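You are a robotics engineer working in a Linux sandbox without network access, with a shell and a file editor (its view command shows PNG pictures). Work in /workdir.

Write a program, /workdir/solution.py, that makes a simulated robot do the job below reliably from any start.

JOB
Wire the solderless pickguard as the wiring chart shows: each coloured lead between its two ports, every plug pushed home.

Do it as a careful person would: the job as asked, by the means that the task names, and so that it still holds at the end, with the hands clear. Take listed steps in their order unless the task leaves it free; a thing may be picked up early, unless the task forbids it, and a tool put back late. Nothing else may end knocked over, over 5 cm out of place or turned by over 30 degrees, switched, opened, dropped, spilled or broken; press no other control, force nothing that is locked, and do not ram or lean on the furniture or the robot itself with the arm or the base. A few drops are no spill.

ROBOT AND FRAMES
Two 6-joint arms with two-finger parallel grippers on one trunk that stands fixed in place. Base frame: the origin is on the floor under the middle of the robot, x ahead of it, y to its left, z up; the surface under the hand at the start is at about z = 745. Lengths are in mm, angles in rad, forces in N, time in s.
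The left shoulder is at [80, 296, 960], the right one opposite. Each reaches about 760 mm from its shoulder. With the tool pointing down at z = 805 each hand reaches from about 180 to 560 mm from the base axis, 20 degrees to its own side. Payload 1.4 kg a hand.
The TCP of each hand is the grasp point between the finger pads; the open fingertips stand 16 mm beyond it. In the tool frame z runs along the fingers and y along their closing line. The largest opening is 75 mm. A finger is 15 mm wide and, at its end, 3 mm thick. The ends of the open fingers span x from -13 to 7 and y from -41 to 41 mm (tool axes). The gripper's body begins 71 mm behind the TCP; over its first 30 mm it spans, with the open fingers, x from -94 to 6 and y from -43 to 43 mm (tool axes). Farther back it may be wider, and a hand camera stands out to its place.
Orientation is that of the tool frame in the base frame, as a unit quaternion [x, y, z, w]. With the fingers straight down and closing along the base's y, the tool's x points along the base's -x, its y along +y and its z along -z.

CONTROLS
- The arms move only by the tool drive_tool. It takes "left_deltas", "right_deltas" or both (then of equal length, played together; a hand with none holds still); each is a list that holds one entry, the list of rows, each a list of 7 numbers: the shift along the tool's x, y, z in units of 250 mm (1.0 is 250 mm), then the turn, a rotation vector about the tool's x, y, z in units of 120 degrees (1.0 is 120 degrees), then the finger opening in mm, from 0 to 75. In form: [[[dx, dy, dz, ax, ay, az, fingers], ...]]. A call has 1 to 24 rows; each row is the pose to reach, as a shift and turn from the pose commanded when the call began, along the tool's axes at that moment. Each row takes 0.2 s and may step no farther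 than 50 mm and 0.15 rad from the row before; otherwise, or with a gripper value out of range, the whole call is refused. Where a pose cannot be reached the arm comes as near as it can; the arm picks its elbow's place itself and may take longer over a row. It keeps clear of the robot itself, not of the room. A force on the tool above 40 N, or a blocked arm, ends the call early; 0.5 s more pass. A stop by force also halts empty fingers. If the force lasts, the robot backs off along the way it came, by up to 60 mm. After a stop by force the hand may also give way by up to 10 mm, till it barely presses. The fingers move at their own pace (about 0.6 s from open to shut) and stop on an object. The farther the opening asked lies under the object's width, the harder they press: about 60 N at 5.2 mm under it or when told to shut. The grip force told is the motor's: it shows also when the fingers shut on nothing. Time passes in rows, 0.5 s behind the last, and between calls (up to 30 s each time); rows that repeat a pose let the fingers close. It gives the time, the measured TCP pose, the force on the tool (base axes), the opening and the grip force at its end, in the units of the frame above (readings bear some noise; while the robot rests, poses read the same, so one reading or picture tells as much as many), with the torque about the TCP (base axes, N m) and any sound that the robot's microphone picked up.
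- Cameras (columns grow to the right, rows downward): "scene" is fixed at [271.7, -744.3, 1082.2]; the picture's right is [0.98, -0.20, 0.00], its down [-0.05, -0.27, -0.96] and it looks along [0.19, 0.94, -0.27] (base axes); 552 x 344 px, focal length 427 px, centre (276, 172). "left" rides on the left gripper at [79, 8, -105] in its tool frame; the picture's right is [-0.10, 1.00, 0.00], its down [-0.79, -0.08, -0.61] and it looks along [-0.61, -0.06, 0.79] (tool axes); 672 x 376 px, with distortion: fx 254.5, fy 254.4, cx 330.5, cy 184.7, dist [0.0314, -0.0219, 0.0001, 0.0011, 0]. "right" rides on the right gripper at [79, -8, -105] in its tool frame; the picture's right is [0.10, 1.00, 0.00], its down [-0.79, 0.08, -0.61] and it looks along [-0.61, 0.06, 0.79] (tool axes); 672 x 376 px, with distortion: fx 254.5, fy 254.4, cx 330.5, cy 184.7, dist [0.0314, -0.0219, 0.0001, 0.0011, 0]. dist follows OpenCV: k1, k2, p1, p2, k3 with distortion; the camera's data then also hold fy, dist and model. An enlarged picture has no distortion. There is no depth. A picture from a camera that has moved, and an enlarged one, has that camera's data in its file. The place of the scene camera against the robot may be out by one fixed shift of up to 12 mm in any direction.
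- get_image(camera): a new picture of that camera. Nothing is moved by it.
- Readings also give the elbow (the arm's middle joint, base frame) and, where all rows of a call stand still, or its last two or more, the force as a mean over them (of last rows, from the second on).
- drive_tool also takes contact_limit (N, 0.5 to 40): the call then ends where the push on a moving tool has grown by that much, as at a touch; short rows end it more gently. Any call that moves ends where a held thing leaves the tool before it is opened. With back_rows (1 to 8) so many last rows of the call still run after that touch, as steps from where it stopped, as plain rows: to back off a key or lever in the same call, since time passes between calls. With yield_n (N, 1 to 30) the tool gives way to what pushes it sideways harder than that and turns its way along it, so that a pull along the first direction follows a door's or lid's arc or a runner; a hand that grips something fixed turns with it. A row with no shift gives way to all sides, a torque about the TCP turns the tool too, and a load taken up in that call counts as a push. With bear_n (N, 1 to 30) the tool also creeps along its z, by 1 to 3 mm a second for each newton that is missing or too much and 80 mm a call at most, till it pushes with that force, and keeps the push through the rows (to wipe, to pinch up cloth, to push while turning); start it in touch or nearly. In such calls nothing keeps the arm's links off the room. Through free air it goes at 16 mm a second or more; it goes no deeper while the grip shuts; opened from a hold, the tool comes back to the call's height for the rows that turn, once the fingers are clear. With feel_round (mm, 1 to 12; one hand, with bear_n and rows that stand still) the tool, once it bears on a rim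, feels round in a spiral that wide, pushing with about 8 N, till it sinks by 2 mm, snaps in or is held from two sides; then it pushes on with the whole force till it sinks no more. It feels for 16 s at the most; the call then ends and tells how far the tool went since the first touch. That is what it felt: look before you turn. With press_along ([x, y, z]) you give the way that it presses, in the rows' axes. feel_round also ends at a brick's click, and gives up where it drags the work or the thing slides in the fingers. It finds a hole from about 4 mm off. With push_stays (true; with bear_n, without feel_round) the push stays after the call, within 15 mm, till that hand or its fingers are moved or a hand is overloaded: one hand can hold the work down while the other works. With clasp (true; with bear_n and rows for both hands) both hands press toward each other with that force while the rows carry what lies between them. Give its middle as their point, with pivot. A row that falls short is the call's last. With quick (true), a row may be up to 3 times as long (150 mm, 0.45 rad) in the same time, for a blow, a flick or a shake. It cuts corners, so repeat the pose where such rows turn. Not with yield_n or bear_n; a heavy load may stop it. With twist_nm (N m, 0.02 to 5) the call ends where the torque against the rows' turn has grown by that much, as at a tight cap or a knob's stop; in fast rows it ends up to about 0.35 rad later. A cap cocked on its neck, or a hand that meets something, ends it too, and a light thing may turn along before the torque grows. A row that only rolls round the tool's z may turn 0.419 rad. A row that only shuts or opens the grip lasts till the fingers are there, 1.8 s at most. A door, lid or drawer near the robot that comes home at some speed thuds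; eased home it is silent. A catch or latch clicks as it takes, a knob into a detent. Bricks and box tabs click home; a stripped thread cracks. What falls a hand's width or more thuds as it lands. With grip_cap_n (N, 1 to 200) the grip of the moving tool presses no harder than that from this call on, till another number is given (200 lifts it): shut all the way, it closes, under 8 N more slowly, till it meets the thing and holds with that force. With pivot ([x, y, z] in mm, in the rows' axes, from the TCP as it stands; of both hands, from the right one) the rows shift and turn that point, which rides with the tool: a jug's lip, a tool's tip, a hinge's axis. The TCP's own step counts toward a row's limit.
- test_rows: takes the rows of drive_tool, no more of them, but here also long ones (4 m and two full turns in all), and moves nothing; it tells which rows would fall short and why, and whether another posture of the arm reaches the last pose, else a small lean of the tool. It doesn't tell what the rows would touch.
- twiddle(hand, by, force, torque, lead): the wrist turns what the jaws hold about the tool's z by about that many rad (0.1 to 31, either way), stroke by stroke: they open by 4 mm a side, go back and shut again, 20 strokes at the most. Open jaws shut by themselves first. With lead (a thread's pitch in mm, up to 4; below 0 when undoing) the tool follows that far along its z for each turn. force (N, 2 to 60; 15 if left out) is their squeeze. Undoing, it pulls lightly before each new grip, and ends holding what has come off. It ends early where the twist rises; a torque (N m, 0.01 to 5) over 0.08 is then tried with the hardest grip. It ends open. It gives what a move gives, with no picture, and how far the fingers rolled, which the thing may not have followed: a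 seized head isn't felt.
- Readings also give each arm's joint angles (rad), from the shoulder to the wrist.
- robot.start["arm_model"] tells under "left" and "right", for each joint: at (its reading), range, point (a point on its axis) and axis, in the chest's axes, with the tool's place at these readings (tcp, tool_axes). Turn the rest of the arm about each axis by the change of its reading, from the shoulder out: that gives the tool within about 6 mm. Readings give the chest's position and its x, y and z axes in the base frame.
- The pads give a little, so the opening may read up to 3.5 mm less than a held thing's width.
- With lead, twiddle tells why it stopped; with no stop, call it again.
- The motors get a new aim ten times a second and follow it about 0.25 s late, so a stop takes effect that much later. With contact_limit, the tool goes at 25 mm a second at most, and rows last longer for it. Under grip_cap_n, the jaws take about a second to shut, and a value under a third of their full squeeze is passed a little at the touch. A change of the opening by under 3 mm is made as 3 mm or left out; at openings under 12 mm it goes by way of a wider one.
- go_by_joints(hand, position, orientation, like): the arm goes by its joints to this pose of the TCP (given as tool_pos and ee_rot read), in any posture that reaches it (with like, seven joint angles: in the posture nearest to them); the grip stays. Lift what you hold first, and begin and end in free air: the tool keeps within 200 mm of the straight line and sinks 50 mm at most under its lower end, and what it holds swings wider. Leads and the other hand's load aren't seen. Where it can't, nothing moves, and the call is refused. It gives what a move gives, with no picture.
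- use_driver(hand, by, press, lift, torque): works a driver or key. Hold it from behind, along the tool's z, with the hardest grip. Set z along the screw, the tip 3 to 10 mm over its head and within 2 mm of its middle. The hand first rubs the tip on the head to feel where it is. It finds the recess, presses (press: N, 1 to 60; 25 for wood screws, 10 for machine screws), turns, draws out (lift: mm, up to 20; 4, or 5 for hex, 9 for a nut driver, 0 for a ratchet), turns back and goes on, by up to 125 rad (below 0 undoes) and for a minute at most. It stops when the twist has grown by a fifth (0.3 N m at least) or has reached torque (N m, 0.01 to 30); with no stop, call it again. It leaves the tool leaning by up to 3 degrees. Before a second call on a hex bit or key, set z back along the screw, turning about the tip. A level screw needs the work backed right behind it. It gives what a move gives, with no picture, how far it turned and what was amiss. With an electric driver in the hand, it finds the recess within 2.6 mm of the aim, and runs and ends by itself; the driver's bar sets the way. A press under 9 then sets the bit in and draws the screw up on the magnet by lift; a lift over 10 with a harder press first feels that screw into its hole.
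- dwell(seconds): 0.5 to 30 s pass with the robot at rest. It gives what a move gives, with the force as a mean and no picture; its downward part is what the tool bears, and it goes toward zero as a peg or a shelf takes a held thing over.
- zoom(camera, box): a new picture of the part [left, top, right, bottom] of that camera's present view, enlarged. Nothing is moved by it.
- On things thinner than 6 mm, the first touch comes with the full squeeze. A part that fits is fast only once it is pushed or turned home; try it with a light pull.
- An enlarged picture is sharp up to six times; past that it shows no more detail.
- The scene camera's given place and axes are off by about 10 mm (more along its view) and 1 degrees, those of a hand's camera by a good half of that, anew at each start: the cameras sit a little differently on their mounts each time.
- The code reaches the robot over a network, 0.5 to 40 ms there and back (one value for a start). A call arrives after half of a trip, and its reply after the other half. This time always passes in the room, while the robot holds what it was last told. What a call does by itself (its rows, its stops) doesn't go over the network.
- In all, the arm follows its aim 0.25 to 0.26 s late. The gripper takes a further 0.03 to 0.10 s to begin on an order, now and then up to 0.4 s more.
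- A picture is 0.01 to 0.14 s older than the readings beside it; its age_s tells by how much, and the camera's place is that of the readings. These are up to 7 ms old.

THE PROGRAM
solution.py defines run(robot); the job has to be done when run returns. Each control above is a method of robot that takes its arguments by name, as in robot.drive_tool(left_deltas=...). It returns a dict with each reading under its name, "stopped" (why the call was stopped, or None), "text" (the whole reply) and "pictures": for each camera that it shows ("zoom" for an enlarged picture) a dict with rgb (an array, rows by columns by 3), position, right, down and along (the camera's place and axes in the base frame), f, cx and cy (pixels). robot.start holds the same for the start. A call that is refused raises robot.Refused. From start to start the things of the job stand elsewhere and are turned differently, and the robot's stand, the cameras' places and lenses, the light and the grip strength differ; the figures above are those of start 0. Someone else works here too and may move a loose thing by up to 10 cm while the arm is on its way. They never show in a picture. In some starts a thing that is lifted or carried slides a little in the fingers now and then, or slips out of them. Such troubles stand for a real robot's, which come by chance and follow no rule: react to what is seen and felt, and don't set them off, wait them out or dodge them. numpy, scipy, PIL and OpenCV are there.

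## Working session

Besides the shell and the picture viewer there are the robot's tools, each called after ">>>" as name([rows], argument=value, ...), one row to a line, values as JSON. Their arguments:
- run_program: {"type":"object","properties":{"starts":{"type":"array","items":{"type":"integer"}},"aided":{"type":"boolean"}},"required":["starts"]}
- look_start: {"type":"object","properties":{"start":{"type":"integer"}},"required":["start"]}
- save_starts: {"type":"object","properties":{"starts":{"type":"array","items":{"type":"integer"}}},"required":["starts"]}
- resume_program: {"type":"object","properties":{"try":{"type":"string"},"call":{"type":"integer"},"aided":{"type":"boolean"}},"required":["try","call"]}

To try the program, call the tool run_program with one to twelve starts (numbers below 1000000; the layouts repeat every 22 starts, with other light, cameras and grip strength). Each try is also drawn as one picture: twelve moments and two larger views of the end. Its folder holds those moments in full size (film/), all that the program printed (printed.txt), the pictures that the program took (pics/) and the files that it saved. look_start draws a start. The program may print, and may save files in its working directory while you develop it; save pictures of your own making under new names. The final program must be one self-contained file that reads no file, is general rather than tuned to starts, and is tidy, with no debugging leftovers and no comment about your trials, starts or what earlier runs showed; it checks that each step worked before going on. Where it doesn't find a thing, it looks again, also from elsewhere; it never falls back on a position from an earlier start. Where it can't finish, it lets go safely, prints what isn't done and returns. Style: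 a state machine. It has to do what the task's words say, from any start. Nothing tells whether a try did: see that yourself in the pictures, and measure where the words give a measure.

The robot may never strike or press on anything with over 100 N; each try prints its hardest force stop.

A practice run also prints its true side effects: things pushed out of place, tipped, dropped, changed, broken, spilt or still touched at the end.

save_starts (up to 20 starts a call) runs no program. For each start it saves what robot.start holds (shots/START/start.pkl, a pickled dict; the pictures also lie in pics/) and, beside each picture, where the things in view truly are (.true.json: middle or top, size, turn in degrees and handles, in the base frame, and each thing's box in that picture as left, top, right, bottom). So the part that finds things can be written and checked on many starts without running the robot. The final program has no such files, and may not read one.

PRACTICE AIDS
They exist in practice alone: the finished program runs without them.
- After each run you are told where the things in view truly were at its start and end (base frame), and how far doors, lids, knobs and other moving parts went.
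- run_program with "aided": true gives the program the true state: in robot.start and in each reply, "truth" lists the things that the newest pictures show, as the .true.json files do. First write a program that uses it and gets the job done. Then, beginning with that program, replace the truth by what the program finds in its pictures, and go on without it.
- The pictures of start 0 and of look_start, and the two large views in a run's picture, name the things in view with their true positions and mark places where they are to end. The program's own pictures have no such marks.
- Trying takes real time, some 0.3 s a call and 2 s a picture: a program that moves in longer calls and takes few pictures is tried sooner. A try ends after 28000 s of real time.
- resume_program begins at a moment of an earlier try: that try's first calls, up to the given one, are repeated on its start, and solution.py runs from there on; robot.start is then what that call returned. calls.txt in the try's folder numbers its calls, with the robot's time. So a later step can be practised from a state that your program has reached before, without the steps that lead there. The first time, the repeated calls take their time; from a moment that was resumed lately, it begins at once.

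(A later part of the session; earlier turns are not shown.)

```bash
cd /workdir; cat dev/geo.py dev/model.py
```

```text
import heapq
import re
from collections import Counter
from contextlib import contextmanager
from enum import Enum
from functools import lru_cache, partial
from itertools import product

import cv2
import numpy as np
from numpy.lib.stride_tricks import sliding_window_view
from scipy.optimize import linear_sum_assignment
from scipy.spatial.distance import cdist
from scipy.spatial.transform import Rotation as Rot

# ---------------------------------------------------------------------------
# Frames
# ---------------------------------------------------------------------------

DEGREE = np.pi / 180


def frame(R=None, p=(0, 0, 0)):
    T = np.eye(4)
    if R is not None:
        T[:3, :3] = R
    T[:3, 3] = p
    return T


def shift(x, y, z):
    return frame(p=(x, y, z))


def turn(axis, degrees):
    return frame(Rot.from_euler(axis, degrees, degrees=True).as_matrix())


def about(point, T):
    """The same motion, about another point than the origin."""
    return shift(*point) @ T @ shift(*-point)


def inv(T):
    return frame(T[:3, :3].T, -T[:3, :3].T @ T[:3, 3])


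def apply(T, points):
    return np.asarray(points, float) @ T[:3, :3].T + T[:3, 3]


def twist(x):
    """The frame of a shift x[:3] and a rotation vector x[3:]."""
    return frame(Rot.from_rotvec(x[3:]).as_matrix(), x[:3])


def untwist(T):
    return np.r_[T[:3, 3], Rot.from_matrix(T[:3, :3]).as_rotvec()]


def blend(A, B, s):
    return A @ twist(untwist(inv(A) @ B) * s)


def unit(v):
    return v / np.maximum(np.linalg.norm(v, axis=-1, keepdims=True), 1e-9)


def angle(A, B):
    return float(np.degrees(np.linalg.norm(untwist(inv(A) @ B)[3:])))


class Chain:
    """The six moving joints of one arm, in the base frame."""

    def __init__(self, model, reading):
        chest = frame(np.array(reading["chest axes"]).T, reading["chest position"])
        self.used = [i for i, (lo, hi) in enumerate(model["range"]) if hi > lo]
        self.at = np.array(model["at"])[self.used]
        self.low, self.high = np.array(model["range"])[self.used].T
        self.points = apply(chest, np.array(model["point"])[self.used])
        self.axes = unit(np.array(model["axis"])[self.used] @ chest[:3, :3].T)
        tool = Rot.from_matrix(np.array(model["tool_axes"]).T).as_matrix()
        self.tool = chest @ frame(tool, model["tcp"])
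        self.cross = [np.cross(np.eye(3), a) for a in self.axes]

    def links(self, q):
        """The tool's frame, and a point and the direction of each joint's axis."""
        T, points, axes = np.eye(4), [], []
        for point, axis, K, a in zip(self.points, self.axes, self.cross, q - self.at):
            points.append(apply(T, point))
            axes.append(T[:3, :3] @ axis)
            R = np.eye(3) + np.sin(a) * K + (1 - np.cos(a)) * K @ K
            T = T @ frame(R, point - R @ point)
        return T @ self.tool, np.array(points), np.array(axes)

    def forward(self, q):
        """The tool's frame, and its Jacobian in base axes."""
        T, points, axes = self.links(q)
        return T, np.vstack([np.cross(axes, T[:3, 3] - points).T, axes.T])

    def inverse(self, goal, q):
        """The joint angles, starting from q, that come nearest to a tool frame, and whether they reach it."""
        scale = np.array([1, 1, 1, 200, 200, 200])
        for _ in range(25):
            T, J = self.forward(q)
            miss = np.r_[goal[:3, 3] - T[:3, 3], Rot.from_matrix(goal[:3, :3] @ T[:3, :3].T).as_rotvec()] * scale
            if np.linalg.norm(miss) < 0.005:
                return q, True
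            J = J * scale[:, None]
            step = np.linalg.solve(J.T @ J + 4 * np.eye(6), J.T @ miss)
            q = np.clip(q + step * min(1, 0.4 / np.abs(step).max()), self.low, self.high)
        return q, False

    def room(self, goal, q):
        """How far the joints are from their ends, and the elbow from straight, in rad; negative if out of reach."""
        q, reached = self.inverse(goal, q)
        return min(*(q - self.low), *(self.high - q), q[2] - 0.45) if reached else -1.0

    def faults(self, q):
        """How the usual faults of a soft arm shift and turn the tool, in its own axes: one column each."""
        T, points, axes = self.links(q)
        masses = [(1.2, (points[1] + points[2]) / 2, 2), (1.2, (points[2] + points[3]) / 2, 3),
                  (0.5, points[3], 4), (1.0, apply(T, (-44, 0, -110)), 6)]
        torque = sum(kg * (np.cross(at - points, (0, 0, -0.00981)) * axes).sum(1) * (np.arange(6) < carriers)
                     for kg, at, carriers in masses)
        to_tool = np.kron(np.eye(2), T[:3, :3].T)
        J = to_tool @ np.vstack([np.cross(axes, T[:3, 3] - points).T, axes.T]) * DEGREE
        stand = to_tool @ np.block([[np.eye(3), -np.cross(np.eye(3), T[:3, 3] - (420, 0, 780))], [np.zeros((3, 3)), np.eye(3)]])
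        return np.hstack([J * 1.5, J * torque * (0, 0.15, 0.25, 0.7, 1, 1), J * (q - self.at) * 0.3,
                          stand * (12, 12, 12, DEGREE, DEGREE, 3 * DEGREE), np.diag([4, 4, 4, DEGREE, DEGREE, DEGREE])])
from geo import *

# ---------------------------------------------------------------------------
# The parts, in mm. The board's frame has its origin on the bench top, midway
# between the two racks, with x along the racked leads and z up.
# ---------------------------------------------------------------------------

PORTS = {
    "SELECTOR N": (-37, 99), "SELECTOR M": (-37, 71), "SELECTOR B": (-37, 43), "SELECTOR OUT": (-37, 15),
    "NECK": (20, 90), "MIDDLE": (20, 32), "BRIDGE": (20, -26),
    "VOLUME IN": (-20, -24), "VOLUME OUT": (-20, -52), "VOLUME TONE": (-53, -38),
    "TREBLE IN": (-57, -81), "TREBLE OUT": (-57, -109), "BASS": (-101, -123),
    "JACK SIG": (22, -106), "JACK 9V": (22, -134), "BATTERY": (64, -120),
}
CHART = {
    "white": ("NECK", "SELECTOR N"), "yellow": ("MIDDLE", "SELECTOR M"), "red": ("BRIDGE", "SELECTOR B"),
    "blue": ("SELECTOR OUT", "VOLUME IN"), "green": ("VOLUME TONE", "TREBLE IN"), "orange": ("TREBLE OUT", "BASS"),
    "purple": ("VOLUME OUT", "JACK SIG"), "black": ("BATTERY", "JACK 9V"),
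}
COLOURS = {
    "white": (0.93, 0.93, 0.97), "yellow": (0.99, 0.82, 0.19), "red": (0.69, 0.19, 0.17), "blue": (0.22, 0.36, 0.68),
    "green": (0.26, 0.47, 0.25), "orange": (0.93, 0.49, 0.17), "purple": (0.43, 0.26, 0.53),
    "black": (0.22, 0.18, 0.17), "wood": (0.74, 0.57, 0.41),
}
CIRCUIT_BOARDS = [(-68, -26, 2, 112), (-79, -11, -65, -11), (-86, -46, -121, -69), (-120, -90, -140, -106),
                  (-9, 33, -147, -93)]
RACK_ROWS, RACK_ENDS = (205, 243, 281, 319, -205, -243, -281, -319), (-80, 80)
PORT_TOP, DECK, RACK_TOP, BASE_TOP = 57.1, 46.65, 14.0, 10.0
RACK_HOLES = {f"rack {x:+d} {y:+d}": (x, y) for y in RACK_ROWS for x in RACK_ENDS}
HOLES = {**{name: np.array([*xy, PORT_TOP]) for name, xy in PORTS.items()},
         **{name: np.array([*xy, RACK_TOP]) for name, xy in RACK_HOLES.items()}}

# A plug's frame lies under its body, with x toward the cord and the nose down.
NOSE, BODY, CORD = 7.0, 17.0, 147.5
BOOT, MIDDLE = np.array([7.5, 0.0, 12.0]), np.array([0.0, 0.0, 8.5])

DARK, LIGHT, ANY = (0.33, 0.33, 0.33), (-0.33, -0.33, -0.33), (0.0, 0.0, 0.0)
GREEN, WHITE, WOOD = (1.0, -0.4, 0.0), (-0.7, 0.3, -0.3), (-0.6, 0.0, 1.2)
UP = np.array([0.0, 0.0, 1.0])


class Edges:
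    """Points along edges. One shows where the eye is before its face `front` and behind its face `back`.

    `out` points away from the part, `round` is the edge's radius, and `colour` weighs the change of
    red, green and blue on the way out.
    """

    FIELDS = ("point", "along", "out", "front", "back", "round", "colour")

    def __init__(self, *arrays):
        for name, array in zip(self.FIELDS, arrays):
            setattr(self, name, np.asarray(array, float))

    def __len__(self):
        return len(self.point)

    def __getitem__(self, which):
        return Edges(*(getattr(self, name)[which] for name in self.FIELDS))

    @classmethod
    def join(cls, parts):
        return cls(*(np.concatenate([getattr(part, name) for part in parts]) for name in cls.FIELDS))

    @classmethod
    def line(cls, a, b, out, colour, step, front=None, back=None, radius=0.0):
        a, b = np.array(a, float), np.array(b, float)
        n = max(1, round(np.linalg.norm(b - a) / step))
        points = a + (np.arange(n)[:, None] + 0.5) / n * (b - a)
        same = (unit(b - a), out, np.zeros(3) if front is None else front, np.zeros(3) if back is None else back)
        return cls(points, *(np.tile(v, (n, 1)) for v in same), np.full(n, radius), np.tile(colour, (n, 1)))

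    @classmethod
    def rim(cls, x0, x1, y0, y1, z, colour, step, margin, side=0):
        """A level rectangle: all of it (side 0), or where its walls are hidden (1) or seen (-1)."""
        parts = []
        for a, b, out in (((x0, y0 + margin), (x0, y1 - margin), (-1, 0, 0)), ((x1, y0 + margin), (x1, y1 - margin), (1, 0, 0)),
                          ((x0 + margin, y0), (x1 - margin, y0), (0, -1, 0)), ((x0 + margin, y1), (x1 - margin, y1), (0, 1, 0))):
            parts.append(cls.line((*a, z), (*b, z), out, colour, step, UP, side * np.array(out)))
        return cls.join(parts)

    @classmethod
    def box(cls, bounds, colour, step, radius=0.0, margin=0.7):
        """The outline of a box, from whichever side it is seen."""
        ends = np.reshape(bounds, (3, 2)) + [radius, -radius]
        parts = []
        for k in range(3):
            i, j = (k + 1) % 3, (k + 2) % 3
            for si, sj in ((0, 0), (0, 1), (1, 0), (1, 1)):
                a, b = np.zeros(3), np.zeros(3)
                a[[i, j, k]] = ends[i, si], ends[j, sj], ends[k, 0] + margin
                b[[i, j, k]] = ends[i, si], ends[j, sj], ends[k, 1] - margin
                m, n = np.eye(3)[i] * (2 * si - 1), np.eye(3)[j] * (2 * sj - 1)
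                if b[k] > a[k]:
                    parts += [cls.line(a, b, m + n, colour, step, f, g, radius) for f, g in ((m, n), (n, m))]
        return cls.join(parts)

    def moved(self, T):
        R = T[:3, :3].T
        return Edges(apply(T, self.point), self.along @ R, self.out @ R, self.front @ R, self.back @ R,
                     self.round, self.colour)

    def seen_from(self, eye):
        view = eye - self.point
        return self[((self.front * view).sum(1) >= 0) & ((self.back * view).sum(1) <= 0)]


def behind(points, eye, boxes, gap=1.5):
    """Which points have one of the boxes (rows of x0, x1, y0, y1, z0, z1) between them and the eye."""
    ray = eye - points + 1e-6
    start = (points + unit(ray) * gap)[:, None]
    t0, t1 = (boxes[:, 0::2] - start) / ray[:, None], (boxes[:, 1::2] - start) / ray[:, None]
    return (np.maximum(t0, t1).min(2) > np.maximum(np.minimum(t0, t1).max(2), 0)).any(1)


def board_model():
    """The edges of the fixed parts, and the boxes that may hide them."""
    edges, boxes = [], []
    for x, y in PORTS.values():
        boxes.append((x - 7.35, x + 7.35, y - 8.35, y + 8.35, DECK - 0.6, PORT_TOP))
        edges.append(Edges.box(boxes[-1], WHITE, 2.2, 0.6))
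        edges.append(Edges.rim(x - 2.7, x + 2.7, y - 4.03, y + 4.03, PORT_TOP + 0.2, DARK, 0.9, 0.7))
    for x, y in RACK_HOLES.values():
        edges.append(Edges.rim(x - 3.25, x + 3.25, y - 4.75, y + 4.75, RACK_TOP, DARK, 1.2, 1.0))
    for outline in CIRCUIT_BOARDS:
        boxes.append((*outline, DECK - 1.6, DECK))
        edges.append(Edges.box(boxes[-1], GREEN, 3.5, margin=1.5))
    for name in ("NECK", "MIDDLE", "BRIDGE"):
        y = PORTS[name][1]
        boxes.append((5, 79, y - 9, y + 9, DECK - 12, DECK))
        for s, x in ((-1, 10.8), (1, 73.2)):
            edges.append(Edges.line((11, y + 10 * s, DECK), (73, y + 10 * s, DECK), (0, s, 0), DARK, 4, UP, (0, s, 0)))
            for a in np.linspace(-1.3, 1.3, 8):
                out = np.array([s * np.cos(a), np.sin(a), 0])
                mid, half = (x, y, DECK) + 10 * out, np.cross(UP, out)
                edges.append(Edges.line(mid - half, mid + half, out, DARK, 4, UP, out))
    boxes.append((52, 117, -137, -103, BASE_TOP, DECK))
    edges.append(Edges.box(boxes[-1], DARK, 4, 1.0))
    for outline, top in (((-130, 122, -160, 160), BASE_TOP), ((-100, 100, 188, 336), RACK_TOP),
                         ((-100, 100, -336, -188), RACK_TOP)):
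        boxes.append((*outline, 0, top))
        edges += [Edges.rim(*outline, top, WOOD, 4, 3, 1), Edges.rim(*outline, top, LIGHT, 4, 3, -1)]
    boxes += [(-75, 92, -68, 118, 31, 34), (-5, 29, -137, -103, BASE_TOP, DECK - 2)]
    return Edges.join(edges), np.array(boxes, float)


def finger_edges(opening):
    """The outline of the fingertips as the hand's camera sees it, in the tool's frame."""
    parts = []
    for s in (-1, 1):
        y = s * opening / 2
        parts += [Edges.line((5, y, 16), (-4, y, 16), (0, -s, 0), DARK, 0.8),
                  Edges.line((-7, y + s * 0.1, 14), (-25, y + s * 0.1, -5), (0, -s, 0), DARK, 2),
                  Edges.line((6, y + s * 3.45, 13), (6, y + s * 7.1, -8), (0, s, 0), DARK, 1.2),
                  Edges.line((6.5, y + s * 0.7, 15.5), (6.5, y + s * 2.3, 15.5), (1, 0, 1), DARK, 0.25)]
    return Edges.join(parts)


def hand_hulls(opening):
    """Corner points of the two fingers and of the gripper's body, in the tool's frame."""
    finger = np.array([(7, 0, 16), (7, 3.5, 16), (-6, 0, 16), (-6, 3.5, 16), (7, 0, -55), (7, 21, -55),
                       (-75, 0, -55), (-75, 21, -55)]) + (0, opening / 2, 0)
    body = [(x, y, z) for x in (-94, 7) for y in (-60, 60) for z in (-52, -100)]
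    return [finger, finger * (1, -1, 1), np.array(body, float)]


def hand_points(opening):
    """Points all over a gripper and its camera, in the tool's frame."""
    fingers = [(x, side * (opening / 2 + y), 16 - back) for back in range(0, 71, 14) for side in (-1, 1)
               for x in np.linspace(7, -6 - back, 2 + back // 14) for y in (0, 3.5 + back / 4)]
    boxes = np.mgrid[-94:9:17, -51:52:17, -200:-55:18], np.mgrid[24:100:18, -34:35:17, -135:-80:18]
    return np.vstack([fingers, *(box.reshape(3, -1).T for box in boxes)])


PLUG_BODY = Edges.join([Edges.box((-5, 5, -6, 6, 0, BODY - 0.2), ANY, 0.45, 1.0, 0.2),
                        Edges.rim(-4.45, 4.45, -5.45, 5.45, BODY, ANY, 0.45, 0.6, -1)])
PLUG_NOSE = Edges.box((-2, 2, -3.5, 3.5, -NOSE, 0), ANY, 0.25, 0.4, 0.3)


def standing_plug(eye):
    """The edges that show of a plug whose nose is in a hole."""
    return PLUG_BODY.seen_from(eye)


def loose_plug(eye):
    """The edges that show of a free plug with the first piece of its cord."""
    side = unit(np.cross((1, 0, 0), eye - BOOT))
    cord = [Edges.line(BOOT + (a, 0, 0), BOOT + (b, 0, 0), s * side, ANY, 0.5, radius=radius)
            for s in (-1, 1) for a, b, radius in ((-2, 0, 1.75), (2, 9, 1.1))]
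    edges = Edges.join([PLUG_NOSE.seen_from(eye), *cord])
    hidden = behind(edges.point + unit(edges.out) * edges.round[:, None], eye, np.array([(-4.8, 4.8, -5.8, 5.8, 0, BODY)]), 0.1)
    return Edges.join([standing_plug(eye), edges[~hidden]])
```

```bash
cd /workdir; cat dev/hand.py dev/bench.py
```

```text
from vision import *

# ---------------------------------------------------------------------------
# One arm with its gripper and camera
# ---------------------------------------------------------------------------


class Trouble(Exception):
    """A step did not work."""


class OutOfReach(Trouble):
    """An arm fell short of a row; `row` tells of which."""

    def __init__(self, name, row):
        super().__init__(f"the {name} hand cannot reach where it is to go")
        self.row = row


def pointing(place, lean=0.0, yaw=0.0):
    """The tool frame with the fingers down, leaning away from the robot by `lean` degrees."""
    return shift(*place) @ turn("z", yaw) @ turn("y", 180 - lean)


def play(moves):
    """Play a row for each aim in `moves`, a list of aims for each hand."""
    lead = next(iter(moves))
    for first in range(0, len(moves[lead]), 24):
        parts = {hand: aims[first:first + 24] for hand, aims in moves.items()}
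        reply = lead.robot.drive_tool(**{f"{hand.name}_deltas": [[hand.row(aim) for aim in part]] for hand, part in parts.items()})
        short = re.search(r"(left|right) hand out of reach\D*(\d+)", reply["text"])
        for hand in lead.bench.hands:
            hand.take(reply)
        lead.bench.sounds += " ".join(re.findall(r"heard:.*", reply["text"]))
        for hand, part in parts.items():
            hand.aim = hand.read @ twist(hand.lag) if reply["stopped"] or short else part[-1]
        lead.bench.note('drive', lead, reply=reply)  # DEV
        if reply["stopped"]:
            raise Trouble(reply["stopped"])
        if short:
            raise OutOfReach(short[1], first + int(short[2]) - 1)


def rows_through(moves, pace):
    """Fill in rows between the aims, as many for each hand."""
    rows = {hand: [] for hand in moves}
    for aims in zip(*moves.values()):
        starts = [rows[hand][-1] if rows[hand] else hand.aim for hand in moves]
        steps = np.array([untwist(inv(start) @ aim) for start, aim in zip(starts, aims)])
        n = int((np.linalg.norm(steps.reshape(-1, 2, 3), axis=2) / (pace, 0.11)).max()) + 1
        for hand, start, aim in zip(moves, starts, aims):
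            rows[hand] += [blend(start, aim, (k + 1) / n) for k in range(n)]
    return rows


def go_together(moves, pace=25.0):
    """Take one hand or both through free air along poses. A piece of the way that is out of reach is cut."""
    rows = rows_through({hand: [hand.aim_for(pose) for pose in poses] for hand, poses in moves.items()}, pace)
    for cut in (2, 3, 4, 6, None):
        try:
            play(rows)
            break
        except OutOfReach as trouble:
            if all(np.linalg.norm((hand.aim - aims[-1])[:3, 3]) < 12 for hand, aims in rows.items()):
                break
            if cut is None:
                raise
            rows = rows_through({hand: aims[trouble.row + cut:] or aims[-1:] for hand, aims in rows.items()}, pace)
    for hand in moves:
        hand.note_lag(0.4)
        hand.creeps = 0


class Hand:
    """Frames are in the board's frame, except `read` and `aim`, which are the robot's own figures."""

    MAX_LAG = np.array([10, 10, 10, 0.05, 0.05, 0.05])
    NOISE = np.array([0.8, 0.8, 0.8, 0.0044, 0.0044, 0.0044])
    PLAY = np.array([0.01, 0.004, 0.004, 0.008, 0.018, 0.018])

    def __init__(self, robot, name, bench):
        self.robot, self.name, self.bench = robot, name, bench
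        self.side = 1 if name == "left" else -1
        self.chain = Chain(robot.start["arm_model"][name], robot.start)
        self.take(robot.start)
        self.aim, self.opening, self.lag, self.creeps = self.read.copy(), 75.0, np.zeros(6), 0
        self.given_mount = self.mount = inv(self.read) @ Shot(robot.start["pictures"][name]).read
        self.mount_share = 0.3
        self.fixes, self.fault_sizes, self.latest = [], np.zeros(30), (np.zeros(3), np.zeros(6))
        self.plug, self.hold, self.square = None, None, False
        self.wide, self.close, self.white = None, None, None

    @property
    def other(self):
        return next(hand for hand in self.bench.hands if hand is not self)

    def take(self, reply):
        get = lambda key: reply[f"{self.name}_{key}"]
        self.read = frame(Rot.from_quat(get("ee_rot")).as_matrix(), get("tool_pos"))
        self.width, self.force = get("gripper_width"), np.array(get("wrist_force"))
        self.joints = np.array(get("joint angles"))[self.chain.used]

    # The readings are some millimetres and degrees out. Each fix by the camera tells by how much.
    # The arm's faults are estimated from all fixes, and what they leave unexplained holds near the last one.

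    def error(self, read, q):
        at, rest = self.latest
        return twist(self.chain.faults(q) @ self.fault_sizes + rest * np.exp(-np.sum((read[:3, 3] - at) ** 2) / 70 ** 2))

    def learn(self, pose, keep=True):
        at, faults = self.read[:3, 3].copy(), self.chain.faults(self.joints)
        error = untwist(inv(self.bench.base @ self.read) @ pose)
        if keep:
            self.fixes = [fix for fix in self.fixes if np.linalg.norm(fix[0] - at) > 12]
            self.fixes.append((at, faults / self.NOISE[:, None], error / self.NOISE))
            A, b = np.vstack([fix[1] for fix in self.fixes]), np.hstack([fix[2] for fix in self.fixes])
            weight = np.ones(len(b))
            for _ in range(3):
                self.fault_sizes = np.linalg.solve((A.T * weight) @ A + np.eye(A.shape[1]), (A.T * weight) @ b)
                weight = 1 / (1 + ((A @ self.fault_sizes - b) / 3) ** 2)
        self.latest = at, error - faults @ self.fault_sizes

    @property
    def pose(self):
        return self.bench.base @ self.read @ self.error(self.read, self.joints)

    def reading_for(self, pose):
        plain, q = inv(self.bench.base) @ pose, self.joints
        read = plain @ inv(self.error(self.read, q))
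        for _ in range(2):
            q = self.chain.inverse(read, q)[0]
            read = plain @ inv(self.error(read, q))
        return read

    def room(self, pose):
        return self.chain.room(self.reading_for(pose), self.joints)

    # Moving. The soft joints come to rest short of their aim, by `lag`.

    def aim_for(self, pose):
        return self.reading_for(pose) @ twist(self.lag)

    def note_lag(self, gain):
        self.lag += gain * np.clip(untwist(inv(self.read) @ self.aim) - self.lag, -self.MAX_LAG, self.MAX_LAG)

    def row(self, aim):
        step = untwist(inv(self.aim) @ aim) / ([250] * 3 + [2 * np.pi / 3] * 3)
        return [*map(float, step), self.opening]

    def go(self, poses, opening=None, pace=25.0):
        self.opening = self.opening if opening is None else float(opening)
        go_together({self: poses}, pace)

    def go_base(self, poses, opening=None, pace=40.0):
        self.go([self.bench.base @ pose for pose in poses], opening, pace)

    def grip(self, opening):
        self.opening = float(opening)
        play({self: [self.aim] * 3})

    def upward(self, mm):
        """The shift that takes an aim up by so much."""
        return shift(*(self.read[:3, :3] @ self.pose[2, :3] * mm))

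    def rise(self, mm, pace=2.0):
        play(rows_through({self: [self.upward(mm) @ self.aim]}, pace))

    def creep(self, pose, beyond=0.0):
        """Come down to a pose close by, and `beyond` it, with the play of each joint always taken up the same way."""
        aim = self.aim_for(pose)
        q = self.chain.inverse(aim, self.joints)[0]
        J = self.chain.forward(q)[1]
        lift = np.linalg.lstsq(J, (0, 0, 6, 0, 0, 0), rcond=None)[0].clip(-0.05, 0.05)
        back = lift + self.PLAY * (1, *np.sign(lift[1:4]), -np.sign(J[:3, 0] @ J[:3, 4]), 1)
        near = [aim @ inv(self.chain.forward(q)[0]) @ self.chain.forward(q + k * back)[0] for k in (1, 0.7, 0.45, 0.25, 0.1, 0)]
        down = [self.upward(-mm) @ aim for mm in np.linspace(0, beyond, int(np.ceil(beyond / 1.5)) + 1)[1:]]
        play({self: rows_through({self: near[:1]}, 8)[self] + near + down})
        if not beyond:
            self.creeps += 1
            self.note_lag(1 / min(self.creeps, 5))

    # Looking

    def shot(self, point=None, zoom=1.0):
        """A picture, enlarged about a point given in the tool's frame."""
        box = np.array([0, 0, 672, 376])
        if point is not None:
            seen, half = apply(inv(self.mount), point), np.array([336, 189]) / zoom
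            middle = np.clip(seen[:2] / seen[2] * 254.5 + (330.5, 184.7), half, box[2:] - half)
            box = np.r_[middle - half, middle + half]
        picture = self.robot.zoom(camera=self.name, box=[int(v) for v in box])["pictures"]["zoom"]
        shot = Shot(picture)
        shot.picture = picture  # DEV
        return self.mask(shot)

    def mask(self, shot, margin=1.2):
        """Mark where the grippers hide the view; the margin is in mm at the fingertips."""
        hulls = [apply(inv(self.mount), hull) for hull in hand_hulls(self.width)]
        beside = inv(self.pose @ self.mount) @ self.other.pose
        if np.linalg.norm(beside[:3, 3]) < 260:
            hulls += [hull for hull in (apply(beside, h) for h in hand_hulls(self.other.width)) if hull[:, 2].min() > 10]
        shot.covered = shot.silhouette(hulls, margin * shot.f / 145)
        return shot

    def calibrate(self):
        """Find the camera's place on the gripper from the look of the fingertips. Tells whether they showed well."""
        shot, edges, fits = self.shot((0, 0, 8), 2.2), finger_edges(self.width), []
        shot.covered[:] = 0
        for depth in range(-18, 19, 6):
            start = self.given_mount @ shift(0, 0, depth)
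            start = slid(start, shot, Trace(shot, edges, start).best_shift(shot.f * 0.1), 140 - depth)
            fits.append(Fit([shot], lambda eye: edges, self.given_mount, doubt(np.eye(4), 10, 0.7), (6, 4, 3, 2, 2), start))
        best = max(fits, key=lambda fit: fit.good)
        self.bench.note('calibrate', self, fit=best)  # DEV
        if best.share > self.mount_share:
            self.mount, self.mount_share = best.camera, best.share
        return best.share > 0.75

    def fit_board(self, prior, information, reach, step, variants):
        """The best fit of the board to the wide picture, searched within `reach` pixels of each variant of the prior."""
        starts = []
        for camera in (prior @ variant for variant in variants):
            trace = Trace(self.wide, self.bench.edges(camera[:3, 3]), camera)
            if len(trace) < 60:
                raise Trouble(f"the {self.name} camera does not face the board")
            score, pixels = trace.match(reach, step)
            starts.append((score, slid(camera, self.wide, pixels, np.median(trace.edges.point[:, 2]))))
        fits = [Fit([self.wide], self.bench.edges, prior, information, (7, 5, 4, 3, 2, 2), start)
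                for _, start in sorted(starts, key=lambda item: -item[0])[:4]]
        return max(fits, key=lambda fit: fit.share)

    def fix(self, close=None, keep=True):
        """Find the tool's pose from a picture of the board; with `close`, also from an enlarged one about that point."""
        self.wide, prior = self.shot(), self.pose @ self.mount
        fit = self.fit_board(prior, doubt(inv(self.mount), 4, 1.5), 8, 1, [np.eye(4)])
        if fit.share < 0.62:
            variants = [shift(0, 0, depth) @ turn("z", roll) for depth in (-15, 0, 15) for roll in (-4, 0, 4)]
            fit = max(fit, self.fit_board(prior, doubt(inv(self.mount), 15, 4), 45, 3, variants), key=lambda fit: fit.share)
        if fit.share < 0.48:
            self.bench.note('lost', self, fit=fit)  # DEV
            raise Trouble(f"the {self.name} camera does not recognise the board")
        if close is not None:
            fit = self.look_closely(close, fit.camera)
        self.bench.note('fix', self, fit=fit, prior=prior, close=close)  # DEV
        self.learn(fit.camera @ inv(self.mount), keep)

    def look_closely(self, point, camera):
        """Enlarge the view about a point, and fit the board to that and to the wide picture."""
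        self.close = self.shot(point, 5.5)
        return Fit([self.wide, self.close], self.bench.edges, camera, doubt(inv(self.mount), 4, 1.5), (4, 3, 2, 2))
from hand import *

# ---------------------------------------------------------------------------
# What is known of the bench
# ---------------------------------------------------------------------------


class Plug:
    """`facing` is 1 where the cord leaves along the board's x, and -1 where it leaves against it."""

    def __init__(self, colour, facing, hole):
        self.colour, self.facing, self.hole = colour, facing, hole
        self.row, self.proud, self.presses = HOLES[hole][1], False, 0

    def frame_in(self, hole, height=0.0):
        return shift(*(HOLES[hole] + height * UP)) @ turn("z", 90 - 90 * self.facing)


class Bench:
    def __init__(self):
        self.base = np.eye(4)
        self.hands, self.plugs, self.sounds = [], [], ""
        self.fixed_edges, self.fixed_boxes = board_model()
        self.plug_edges = Edges.box((-5, 5, -6, 6, 0, BODY), ANY, 2.0, 1.0)
        self.note = lambda *a, **k: None  # DEV

    def partner(self, plug):
        return next(other for other in self.plugs if other.colour == plug.colour and other is not plug)

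    def boxes(self):
        plugs = [np.repeat(HOLES[plug.hole], 2) + (-5, 5, -6, 6, 0, BODY) for plug in self.plugs if plug.hole]
        return np.vstack([self.fixed_boxes, *plugs])

    def edges(self, eye):
        """The edges that show from a place."""
        plugs = [self.plug_edges.moved(shift(*HOLES[plug.hole])) for plug in self.plugs if plug.hole]
        edges = Edges.join([self.fixed_edges, *plugs]).seen_from(eye)
        surface = edges.point + unit(edges.out) * (edges.round[:, None] + 0.2)
        return edges[~behind(surface, eye, self.boxes())]

    def clear_height(self, places, reach=14.0):
        """The top of whatever stands within `reach` of each place."""
        boxes, xy = self.boxes(), np.asarray(places)[:, None, :2]
        gap = np.linalg.norm(np.maximum(0, np.maximum(boxes[:, [0, 2]] - xy, xy - boxes[:, [1, 3]])), axis=2)
        return np.where(gap < reach, boxes[:, 5], 0).max(1)


def board_candidates(shot):
    """Likely frames of the board in the base frame, from the pattern of its green circuit boards."""
    cell, level = 3.0, 745 + DECK
    x, y = np.mgrid[100:760:cell, -450:450:cell]
    seen = apply(inv(shot.read), np.stack([x, y, np.full_like(x, level)], -1))
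    pixels = shot.project(seen)
    rgb = shot.sample(shot.smooth, pixels) / np.median(shot.smooth.max(2))
    visible = shot.inside(pixels) & (seen[..., 2] > 50) & (shot.sample(shot.covered, pixels) == 0)
    green = np.clip(((rgb[..., 1] - rgb[..., 0]) / (rgb.sum(2) + 0.15) - 0.02) * 12, 0, 1)
    evidence = np.where(visible, green - 0.3, 0).astype(np.float32)
    found = []
    for yaw in range(-24, 25, 4):
        grid = np.mgrid[-60:61, -60:61].transpose(1, 2, 0) * cell @ turn("z", yaw)[:2, :2]
        u, v = grid[..., 0], grid[..., 1]
        pattern = np.any([(u > a) & (u < b) & (v > c) & (v < d) for a, b, c, d in CIRCUIT_BOARDS], 0).astype(np.float32)
        pattern -= 0.7 * cv2.GaussianBlur(pattern, (0, 0), 5)
        score = cv2.filter2D(evidence, -1, pattern, borderType=cv2.BORDER_CONSTANT)
        at = np.unravel_index(score.argmax(), score.shape)
        found.append((score[at], shift(x[at], y[at], level - DECK) @ turn("z", yaw)))
    return [board for _, board in sorted(found, key=lambda item: -item[0])[:3]]


def find_board(shot, bench):
    """The best fit of the board's edges to a picture taken from above."""
    fits = []
    for board in board_candidates(shot):
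        for rise in (-14, 0, 14):
            camera = inv(board) @ shot.read
            middle = apply(inv(camera), (-45, -20, DECK))
            camera = camera @ shift(*(-unit(middle) * rise))
            trace = Trace(shot, bench.edges(camera[:3, 3]), camera)
            if len(trace) > 300:
                start = slid(camera, shot, trace.best_shift(7), middle[2])
                fits.append(Fit([shot], bench.edges, camera, doubt(shift(*middle), 15, 5), (7, 6, 5, 4, 3, 3, 2, 2), start))
                if fits[-1].share > 0.66:
                    return fits[-1]
    return max((fit for fit in fits if fit.share > 0.5), key=lambda fit: fit.good, default=None)


def colour_at(shot, camera, points):
    """The middle colour that a picture shows at some points; None if most are hidden."""
    seen = apply(inv(camera), points)
    pixels = shot.project(seen)[None]
    shown = (seen[:, 2] > 30) & shot.inside(pixels)[0] & (shot.sample(shot.covered, pixels)[0] == 0)
    return np.median(shot.sample(shot.smooth, pixels)[0, shown], 0) if shown.mean() > 0.3 else None


def white_of(hand):
    """The colour of the ports' white tops in the hand's last wide picture."""
    rims = [HOLES[port] + (x, y, 0) for port in PORTS for x, y in ((-6, -6), (-6, 6), (-5, 0), (0, 7), (0, -7))]
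    camera = hand.pose @ hand.mount
    colours = [colour_at(hand.wide, camera, points) for points in np.reshape(rims, (len(PORTS), -1, 3))]
    return np.percentile([colour for colour in colours if colour is not None], 60, axis=0)


def unlike(rgb, colour):
    """How far colours, as shares of white, are from a named one, in usual deviations."""
    rgb, known = np.maximum(rgb, 0.02), np.array(COLOURS[colour])
    total = rgb.sum(-1)
    hue = np.linalg.norm(rgb / total[..., None] - known / known.sum(), axis=-1)
    return np.hypot(hue / 0.035, np.log(total / known.sum()) / 0.35)


def read_racks(hands):
    """The colour of the lead in each row of the racks; None if too many rows are hidden."""
    inside = np.mgrid[-2:3:2, -2:3:2, 7:14:3].reshape(3, -1).T
    names, cost = list(CHART), np.zeros((len(RACK_ROWS), len(CHART)))
    for row, y in enumerate(RACK_ROWS):
        hand = hands[y < 0]
        seen = [colour_at(hand.wide, hand.pose @ hand.mount, inside + (x, y, RACK_TOP)) for x in RACK_ENDS]
        seen = [rgb / hand.white for rgb in seen if rgb is not None]
        if seen:
            rgb = max(seen, key=lambda rgb: unlike(rgb, "wood"))
            cost[row] = [min(unlike(rgb, name), 6) for name in names]
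    rows, columns = linear_sum_assignment(cost)
    hands[0].bench.note('colours', cost=np.round(cost[rows, columns], 1), names=[names[column] for column in columns])  # DEV
    return [names[column] for column in columns] if (~cost.any(1)).sum() < 2 else None
```

```bash
cd /workdir; cat dev/plugs.py dev/skills.py
```

```text
from bench import *

# ---------------------------------------------------------------------------
# Seeing plugs: in a hole, between the pads, and free
# ---------------------------------------------------------------------------

BODY_MAP, NOSE_MAP = 8, 9


def sight_standing(hand, plug, camera):
    """The frame of a plug in its hole, from the last enlarged picture; None if it is not there."""
    fits, loose = [], plug.hole in RACK_HOLES
    for yaw in (0, -18, 18) if loose else (0,):
        prior = inv(plug.frame_in(plug.hole) @ turn("z", yaw)) @ camera
        information = doubt(inv(prior), *(((1.2, 1.2, 0.4), (4, 4, 10)) if loose else ((0.05, 0.3, 1.5), (1, 0.3, 2))))
        fits.append(Fit([hand.close], standing_plug, prior, information, (14, 10, 6, 4, 3, 2, 2)))
    best = max(fits, key=lambda fit: fit.good)
    hand.bench.note('standing', hand, fit=best, plug=plug, frame=camera @ inv(best.camera))  # DEV
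    return camera @ inv(best.camera) if best.share > 0.36 and best.count > 50 else None


def sight_held(hand):
    """Find how the plug sits between the pads, from its four level edges in the last enlarged picture.

    How far it is from the camera hardly shows, and is kept; but a long shift is taken as a slide along its axis.
    """
    shot, eye, middle = hand.close, hand.mount[:3, 3], apply(hand.hold, MIDDLE)
    sight = unit((middle - eye) * (1, 0, 1))
    across, steps, clear = np.cross((0, 1, 0), sight), np.arange(-24, 24, 0.1), []
    for strip in (np.arange(-2.4, 2.5, 0.2), np.r_[-5.1:-4.1:0.1, 4.2:5.2:0.1]):
        grid = middle + steps[:, None, None] * across + strip[:, None] * (0, 1, 0)
        profile = np.log(shot.sample(shot.smooth, shot.project(apply(inv(hand.mount), grid))) + 12).mean(1)
        change = np.linalg.norm(np.roll(profile, 3, 0) - np.roll(profile, -3, 0), axis=1)
        clear.append(change / (change + 0.17))
    corners = (-1.6, 0, -6.6), (-4, 0, 1), (-4.45, 0, BODY), (4, 0, 15.8)
    tilts, shifts = np.arange(-15, 15.1, 0.5), np.arange(-7, 7.01, 0.1)
    seen = np.array([apply(about(middle, turn("y", tilt)) @ hand.hold, corners) for tilt in tilts]) - eye
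    places = (seen @ across + (0.4, 1, 0, -1)) / (seen @ sight) * ((middle - eye) @ sight)
    score = sum(np.interp(places[:, k, None] + shifts, steps, profile)
                for k, profile in enumerate((clear[0], clear[1], (clear[0] + clear[1]) / 2, clear[1])))
    i, j = np.unravel_index((score - 0.03 * shifts ** 2 - 0.013 * tilts[:, None] ** 2).argmax(), score.shape)
    near, axis = np.clip(shifts[j], -2, 2), hand.hold[:3, 2]
    hand.hold = shift(*(near * across + (shifts[j] - near) * axis / (axis @ across))) @ about(middle, turn("y", tilts[i])) @ hand.hold
    hand.bench.note('held', hand, hold=hand.hold, a=shifts[j], t=tilts[i], sc=score[i, j], pics=[shot.picture['index']])  # DEV


def colour_maps(rgb, colour):
    """From 1 to 0: how like a lead's colour some colours (as shares of white) are, and how unlike black."""
    return 1 / (1 + (unlike(rgb, colour) / 3.5) ** 4), 1 - 1 / (1 + (rgb.mean(-1) / 0.33) ** 6)


def plug_marks(eye):
    """Points on and around a plug, seen from a place: for each the map that counts there, and its weight."""
    body = np.vstack([np.mgrid[-3:4:6, -4:5:8, 2:16:6.5].reshape(3, -1).T, BOOT + np.outer((0, 3), (1, 0, 0))])
    nose = np.mgrid[0:1, -2:3:2, -6:-1:2].reshape(3, -1).T
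    nose = nose[~behind(nose, eye, np.array([(-5.8, 5.8, -6.8, 6.8, -0.8, BODY)]), 0)]
    rim = Edges.box((-5, 5, -6, 6, 0, BODY), ANY, 4).seen_from(eye)
    outward = unit(np.cross(rim.along, eye - rim.point))
    around = rim.point + 2 * outward * np.sign((outward * rim.out).sum(1, keepdims=True))
    parts = (body, BODY_MAP, 0.4 / len(body)), (around, BODY_MAP, -0.4 / len(around)), (nose, NOSE_MAP, -0.02)
    return (np.vstack([points for points, _, _ in parts]),
            *(np.concatenate([np.full(len(part[0]), part[k]) for part in parts]) for k in (1, 2)))


@lru_cache(None)
def plug_looks():
    """A free plug in many attitudes, seen along z: its turn, and for each of its features a place, a map and a weight."""
    looks = []
    for k in range(200):
        view = Rot.from_euler("YZ", (np.arccos(1 - (k + 0.5) / 100), 2.39996 * k)).as_matrix()
        eye = MIDDLE - 180 * view[2]
        edges, (marks, kinds, weights) = loose_plug(eye), plug_marks(eye)
        length = np.linalg.norm(np.cross(edges.along, view[2]), axis=1) * np.where(edges.point[:, 2] < 0, 0.6, 1)
        edges = edges[np.searchsorted(length.cumsum(), (np.arange(50) + 0.5) / 50 * length.sum())]
        points = np.vstack([edges.point + unit(edges.out) * edges.round[:, None], marks]) - MIDDLE
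        points /= 1 + points @ view[2][:, None] / 180
        for roll in range(0, 360, 12):
            R = turn("z", roll)[:3, :3] @ view
            directions = np.round(np.arctan2(edges.along @ R[1], edges.along @ R[0]) / np.pi * 8).astype(int) % 8
            looks.append((R, points @ R[:2].T, np.r_[directions, kinds], np.float32([0.02] * 50 + [*weights])))
    return looks


def feature_maps(shot, white, colour, plane, half):
    """For each square mm of a plane before the camera: the edges in eight directions, and the colour maps."""
    grid = np.mgrid[-half:half + 1, -half:half + 1, 0:1].reshape(3, 2 * half + 1, -1).T
    pixels = shot.project(apply(plane, grid))
    rgb = shot.sample(cv2.GaussianBlur(shot.smooth, (0, 0), 0.4 * shot.f / plane[2, 3]), pixels)
    gx, gy = (cv2.Sobel(np.log(rgb + 12), -1, *d, ksize=1) for d in ((1, 0), (0, 1)))
    change = np.array([np.linalg.norm(gy * np.cos(a) - gx * np.sin(a), axis=2) for a in np.arange(8) * np.pi / 8])
    change = np.maximum(0, change - np.roll(change, 4, 0))
    maps = np.float32([*(cv2.GaussianBlur(c / (c + 0.15), (0, 0), 0.5) for c in change), *colour_maps(rgb / white, colour)])
    return maps * (shot.inside(pixels) & (shot.sample(shot.covered, pixels) == 0))


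def guess_plugs(shot, white, colour, expected, reach, spread):
    """Frames that a plug may have in the camera's frame, within `reach` mm and `spread` degrees of an expected one."""
    point, found, guesses = apply(expected, MIDDLE), [], []
    right = unit(np.cross((0, 1, 0), point))
    plane = frame(np.c_[right, np.cross(unit(point), right), unit(point)], point)
    windows = sliding_window_view(feature_maps(shot, white, colour, plane, reach + 25), (2 * reach + 1,) * 2, (1, 2))
    attitude = (inv(plane) @ expected)[:3, :3]
    for R, places, kinds, weights in plug_looks():
        for scale in (0.88, 1.0, 1.14) if (R * attitude).sum() > 0.99 + 2 * np.cos(spread * DEGREE) else ():
            x, y = np.round(places.T * scale).astype(int) + 25
            score = np.tensordot(weights, windows[kinds, y, x], 1)
            found.append((score.max(), np.unravel_index(score.argmax(), score.shape), scale, R))
    for _, (row, column), scale, R in sorted(found, key=lambda item: -item[0])[:500]:
        plug = frame(plane[:3, :3] @ R, apply(plane, (column - reach, row - reach, 0)) / scale) @ shift(*-MIDDLE)
        if all(angle(plug, other) > 20 or np.linalg.norm((plug - other)[:2, 3]) > 8 for other in guesses):
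            guesses.append(plug)
        if len(guesses) > spread / 5:
            break
    return guesses


def fit_loose(shot, white, colour, start):
    """A fit of a free plug from a guess of its frame. Its `merit` also counts the colours."""
    reaches = np.geomspace(max(10, 2.4 * shot.f / start[2, 3]), 2, 7).round()
    fit = Fit([shot], loose_plug, inv(start), doubt(start @ shift(*MIDDLE), 12, 10), (*reaches, 2))
    marks, kinds, weights = plug_marks(fit.camera[:3, 3])
    body, nose = colour_maps(shot.sample(shot.smooth, shot.project(apply(inv(fit.camera), marks))[None])[0] / white, colour)
    fit.merit = fit.share + weights @ np.where(kinds == BODY_MAP, body, nose) + 0.0004 * min(fit.count, 250)
    return fit


def sight_loose(hand, colour, expected, reach, spread, trust):
    """The frame of a free plug, or None. It is searched within `reach` mm and `spread` degrees of an expected frame.

    The plug's body looks alike from several sides; `trust` is how much the expected attitude and distance count.
    """
    camera = hand.pose @ hand.mount
    expected = inv(camera) @ expected
    shot = hand.shot(apply(hand.mount @ expected, MIDDLE), np.clip(0.72 * expected[2, 3] / (reach + 14), 1.5, 5.5))
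    merit = lambda fit: fit.merit - trust * min(1, angle(inv(fit.camera), expected) / 60) \
        - trust * ((inv(fit.camera) - expected)[2, 3] / 60) ** 2
    guesses = guess_plugs(shot, hand.white, colour, expected, reach, spread)
    guesses += [shift(*(apply(guess, MIDDLE) - apply(expected, MIDDLE))) @ expected for guess in (expected, *guesses[:2])]
    fits = [fit_loose(shot, hand.white, colour, guess) for guess in guesses]
    alike = [turn("z", yaw) @ turn("x", flip) for yaw in (0, 90, 180, 270) for flip in (0, 180)]
    for turns in (alike, [turn(axis, degrees) for axis in "xyz" for degrees in (-12, 12)]):
        fits += [fit_loose(shot, hand.white, colour, inv(best.camera) @ about(MIDDLE, T))
                 for best in sorted(fits, key=merit)[-2:] for T in turns]
    best = max(fits, key=merit)
    hand.bench.note('loose', hand, fit=best, frame=camera @ inv(best.camera), expected=expected, merit=best.merit, colour=colour, white=hand.white, args=(reach, spread, trust))  # DEV
    return camera @ inv(best.camera) if best.share > 0.45 and merit(best) + trust > 0.7 and best.count > 80 else None


def patches(hand, colour):
    """Places where the last wide picture shows a patch of a lead's colour, about as big as a plug; the clearest first."""
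    shot, camera, bench = hand.wide, hand.pose @ hand.mount, hand.bench
    flat, boxes = np.mgrid[-190:136:2, -430:380:2].reshape(2, -1).T, bench.boxes()
    places = np.c_[flat, bench.clear_height(flat, 0.1) + 7]
    grid = places.reshape(163, -1, 3)
    seen = apply(inv(camera), grid)
    pixels = shot.project(seen)
    sockets = [apply(inv(camera), [*product(*box.reshape(3, 2))]) for box in boxes if box[5] >= PORT_TOP]
    hidden = shot.covered | shot.silhouette([hull for hull in sockets if hull[:, 2].min() > 10], 1)
    shown = shot.inside(pixels) & (seen[..., 2] > 50) & (shot.sample(hidden, pixels) == 0)
    shown &= ~behind(places, camera[:3, 3], boxes).reshape(shown.shape)
    like = np.float32(colour_maps(shot.sample(shot.smooth, pixels) / hand.white, colour)[0] * shown)
    score = cv2.blur(cv2.erode(like, np.ones((3, 3))), (3, 3)) - 1.2 * cv2.blur(like, (19, 19))
    peaks = (score > 0.2) & (score >= cv2.dilate(score, np.ones((19, 19))))
    return grid[peaks][np.argsort(-score[peaks])][:5]
from plugs import *

# ---------------------------------------------------------------------------
# Moving one plug from hole to hole
# ---------------------------------------------------------------------------

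OPEN = 24.0
TRAVEL = 140.0
PADS = np.array([0.5, 0.0, 10.5])
NOSE_VIEW = (2, 0, 20)
HOVER = 3.5
LEANS = (12, 16, 20, 24, 28, 32)
AIMS = ((0.4, 0), (0.4, 0), (0.4, 0), (1.3, 0), (-0.6, 0), (0.4, 0.7), (0.4, -0.7), (2.0, 0), (-1.5, 0))


def grasp_pose(place, lean, height=0.0):
    """The tool frame that holds an upright plug standing at a place."""
    return pointing(place + (10.5 + height) * UP, lean) @ shift(*-PADS)


def upright_hold(lean):
    """A plug's frame in the tool's frame, with its cord leading away from the camera."""
    return inv(grasp_pose(np.zeros(3), lean))


def lean_of(hold):
    return np.degrees(np.arctan2(-hold[0, 2], -hold[2, 2]))


def squared(hold):
    """A plug's frame in the tool's frame as the flat pads leave it."""
    up = unit(hold[:3, 2] * (1, 0, 1))
    side = np.array([0, np.sign(hold[1, 1]), 0])
    return frame(np.c_[np.cross(side, up), side, up], hold[:3, 3] * (1, 0, 1))


def shut_on(hand, plug, seen, square):
    """Grip a plug that has the given frame. Only a square hold, across its width and facing ahead, serves to plug it in."""
    hand.grip(0)
    if not (9.0 < hand.width < 12.2 if square else hand.width > 7):
        raise Trouble(f"the fingers did not close on the {plug.colour} plug")
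    hold = inv(hand.pose) @ seen
    hand.plug, hand.hold, hand.square = plug, squared(hold) if square else hold, square


def let_go(hand):
    hand.grip(max(OPEN, hand.opening))
    hand.plug = None


def raised(pose):
    """A pose lifted to the height for travel; the hand leans more, as its wrist needs that."""
    rise = max(0, TRAVEL - pose[2, 3])
    return about(pose[:3, 3] + rise * UP, turn("y", -min(12, rise / 6))) @ shift(0, 0, rise) @ pose


def resting_pose(hand):
    return hand.bench.base @ pointing((290, 330 * hand.side, 990), 20)


def resting(hand):
    return np.linalg.norm((hand.pose - resting_pose(hand))[:3, 3]) < 40


def rest(hand):
    """Take an empty hand up and out of the other's way."""
    if not resting(hand):
        hand.go([raised(hand.pose), resting_pose(hand)], pace=40)


def withdraw(hand):
    """Open the hand, draw it back along its fingers and take it out of the way."""
    let_go(hand)
    if not resting(hand):
        hand.go([hand.pose @ shift(0, 0, -40)], pace=10)
        rest(hand)


def travel(hand, goal, opening):
    """Take the empty hand up, across and down to a pose."""
    rest(hand.other)
    start = hand.pose
    if np.linalg.norm(goal[:2, 3] - start[:2, 3]) > 12:
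        hand.go([raised(start), raised(goal)], opening, pace=35)
        hand.fix()
    hand.go([goal], opening)


def inspect(hand, plug, lean):
    """Look at a plug from close above its hole, if need be from two places. Gives its frame, or None if it is gone."""
    place = HOLES[plug.hole]
    for back, height in ((0, 20), (7, 34)):
        travel(hand, grasp_pose(place - (back, 0, 0), lean, height), OPEN)
        hand.fix(apply(inv(hand.pose), place + 9 * UP))
        standing = sight_standing(hand, plug, hand.pose @ hand.mount)
        if standing is not None:
            return standing
    print(f"the {plug.colour} plug is not in {plug.hole}")
    plug.hole, plug.proud = None, False
    return None


def grasp(hand, plug, lean):
    """Grip a plug in its hole. Tells whether it stood there."""
    standing = inspect(hand, plug, lean)
    if standing is None:
        return False
    goal = grasp_pose(standing[:3, 3], lean)
    for _ in range(5):
        hand.creep(goal)
        hand.fix()
        if (np.abs(goal[:3, 3] - hand.pose[:3, 3]) < (1.4, 2.0, 1.0)).all():
            break
    shut_on(hand, plug, frame(plug.frame_in(plug.hole)[:3, :3], standing[:3, 3]), plug.facing > 0)
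    return True


def draw(hand):
    """Draw the gripped plug out of its hole."""
    hand.bench.sounds = ""
    for rise in (17, 6, 6) if hand.plug.hole in PORTS else (11,):
        hand.rise(rise, pace=3)
        if "pop" in hand.bench.sounds:
            break
    hand.plug.hole, hand.plug.proud = None, False
    if hand.square:
        hand.fix(NOSE_VIEW)
        sight_held(hand)


def carry_path(bench, start, goal):
    """Places for a held plug on its way, with its nose clear of all that stands there."""
    n = int(np.linalg.norm((goal - start)[:2]) / 8) + 2
    places = np.linspace(start, goal, n)
    need = bench.clear_height(places) + NOSE + 8
    apart = np.linalg.norm(places[:, None, :2] - places[:, :2], axis=2)
    places[:, 2] = np.maximum(places[:, 2], (need - 1.0 * apart).max(1))
    return [*places, goal]


def carry(hand, hole, detours=()):
    """Bring the held plug upright over a hole, by way of other places if those are in reach."""
    start, goal = hand.pose @ hand.hold, hand.plug.frame_in(hole, NOSE + 10)
    pose_for = lambda place, share: frame(blend(start, goal, share)[:3, :3], place) @ inv(hand.hold)
    reached = all(hand.room(pose_for(place, 0.5)) > 0.05 for place in detours)
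    stops = [start[:3, 3], *(detours if reached else ()), goal[:3, 3]]
    places = [place for leg in zip(stops, stops[1:]) for place in carry_path(hand.bench, *leg)]
    hand.go([pose_for(place, (k + 1) / len(places)) for k, place in enumerate(places)], pace=12)
    hand.fix()


def nose_from(hand, hole):
    """Where the tip of the held plug's nose is, from the mouth of a hole."""
    return apply(hand.pose @ hand.hold, -NOSE * UP) - HOLES[hole]


def snapped(hand):
    return "snap" in hand.bench.sounds


def press(hand, free, depth):
    """Push the held plug down till it resists firmly, and ease off.

    `free` is the force before any touch, and `depth` how far below the port's mouth the nose is aimed.
    """
    while hand.force[2] - free < (18 if hand.plug.hole or snapped(hand) else 25) and depth < 33:
        hand.rise(-4, pace=2)
        depth += 4
    hand.bench.note('push', hand, depth=depth, force=hand.force[2] - free, snapped=snapped(hand))  # DEV
    if hand.plug.hole or snapped(hand):
        hand.rise(depth - NOSE - 5, pace=4)
    else:
        hand.rise(depth - 4, pace=4)
        if snapped(hand):
            press(hand, free, 4)


def line_up(hand, hole, offset):
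    """Bring the held plug's nose just over a port. Gives the tool's pose for that."""
    over = lambda: shift(*offset, 0) @ hand.plug.frame_in(hole, NOSE + HOVER) @ inv(hand.hold)
    for _ in range(4):
        hand.creep(over())
        hand.fix(NOSE_VIEW)
        sight_held(hand)
        hand.bench.note('line', hand, miss=nose_from(hand, hole), F=hand.force)  # DEV
        if np.abs(nose_from(hand, hole) - (*offset, HOVER)).max() < 2.5:
            break
    while hand.creeps < 3:
        hand.creep(over())
        hand.bench.note('line', hand, miss=nose_from(hand, hole))  # DEV
    return over()


def insert(hand, hole):
    """Push the held plug home in a port. Where it lands on the rim, that tells how far from the camera it sits."""
    plug = hand.plug
    for offset in AIMS:
        over = line_up(hand, hole, offset)
        free, hand.bench.sounds = hand.force[2], ""
        hand.creep(over, HOVER + 11)
        press(hand, free, 11)
        plug.hole = hole if snapped(hand) else None
        hand.fix(NOSE_VIEW, keep=False)
        sight_held(hand)
        height = nose_from(hand, hole)[2]
        hand.bench.note('sunk', hand, nose=nose_from(hand, hole), F=hand.force)  # DEV
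        if plug.hole:
            plug.proud = height > 1.7 - NOSE
            return
        if abs(height) < 3:
            sight = unit(apply(hand.hold, -NOSE * UP) - hand.mount[:3, 3])
            hand.hold = shift(*(sight * -height / (hand.pose[2, :3] @ sight) * 0.5)) @ hand.hold
        hand.rise(12, pace=4)
    hand.square = False
    raise Trouble(f"the {plug.colour} plug does not go into {hole}")


def leave(hand):
    """Take the hand off a seated plug."""
    let_go(hand)
    hand.rise(28, pace=8)
```

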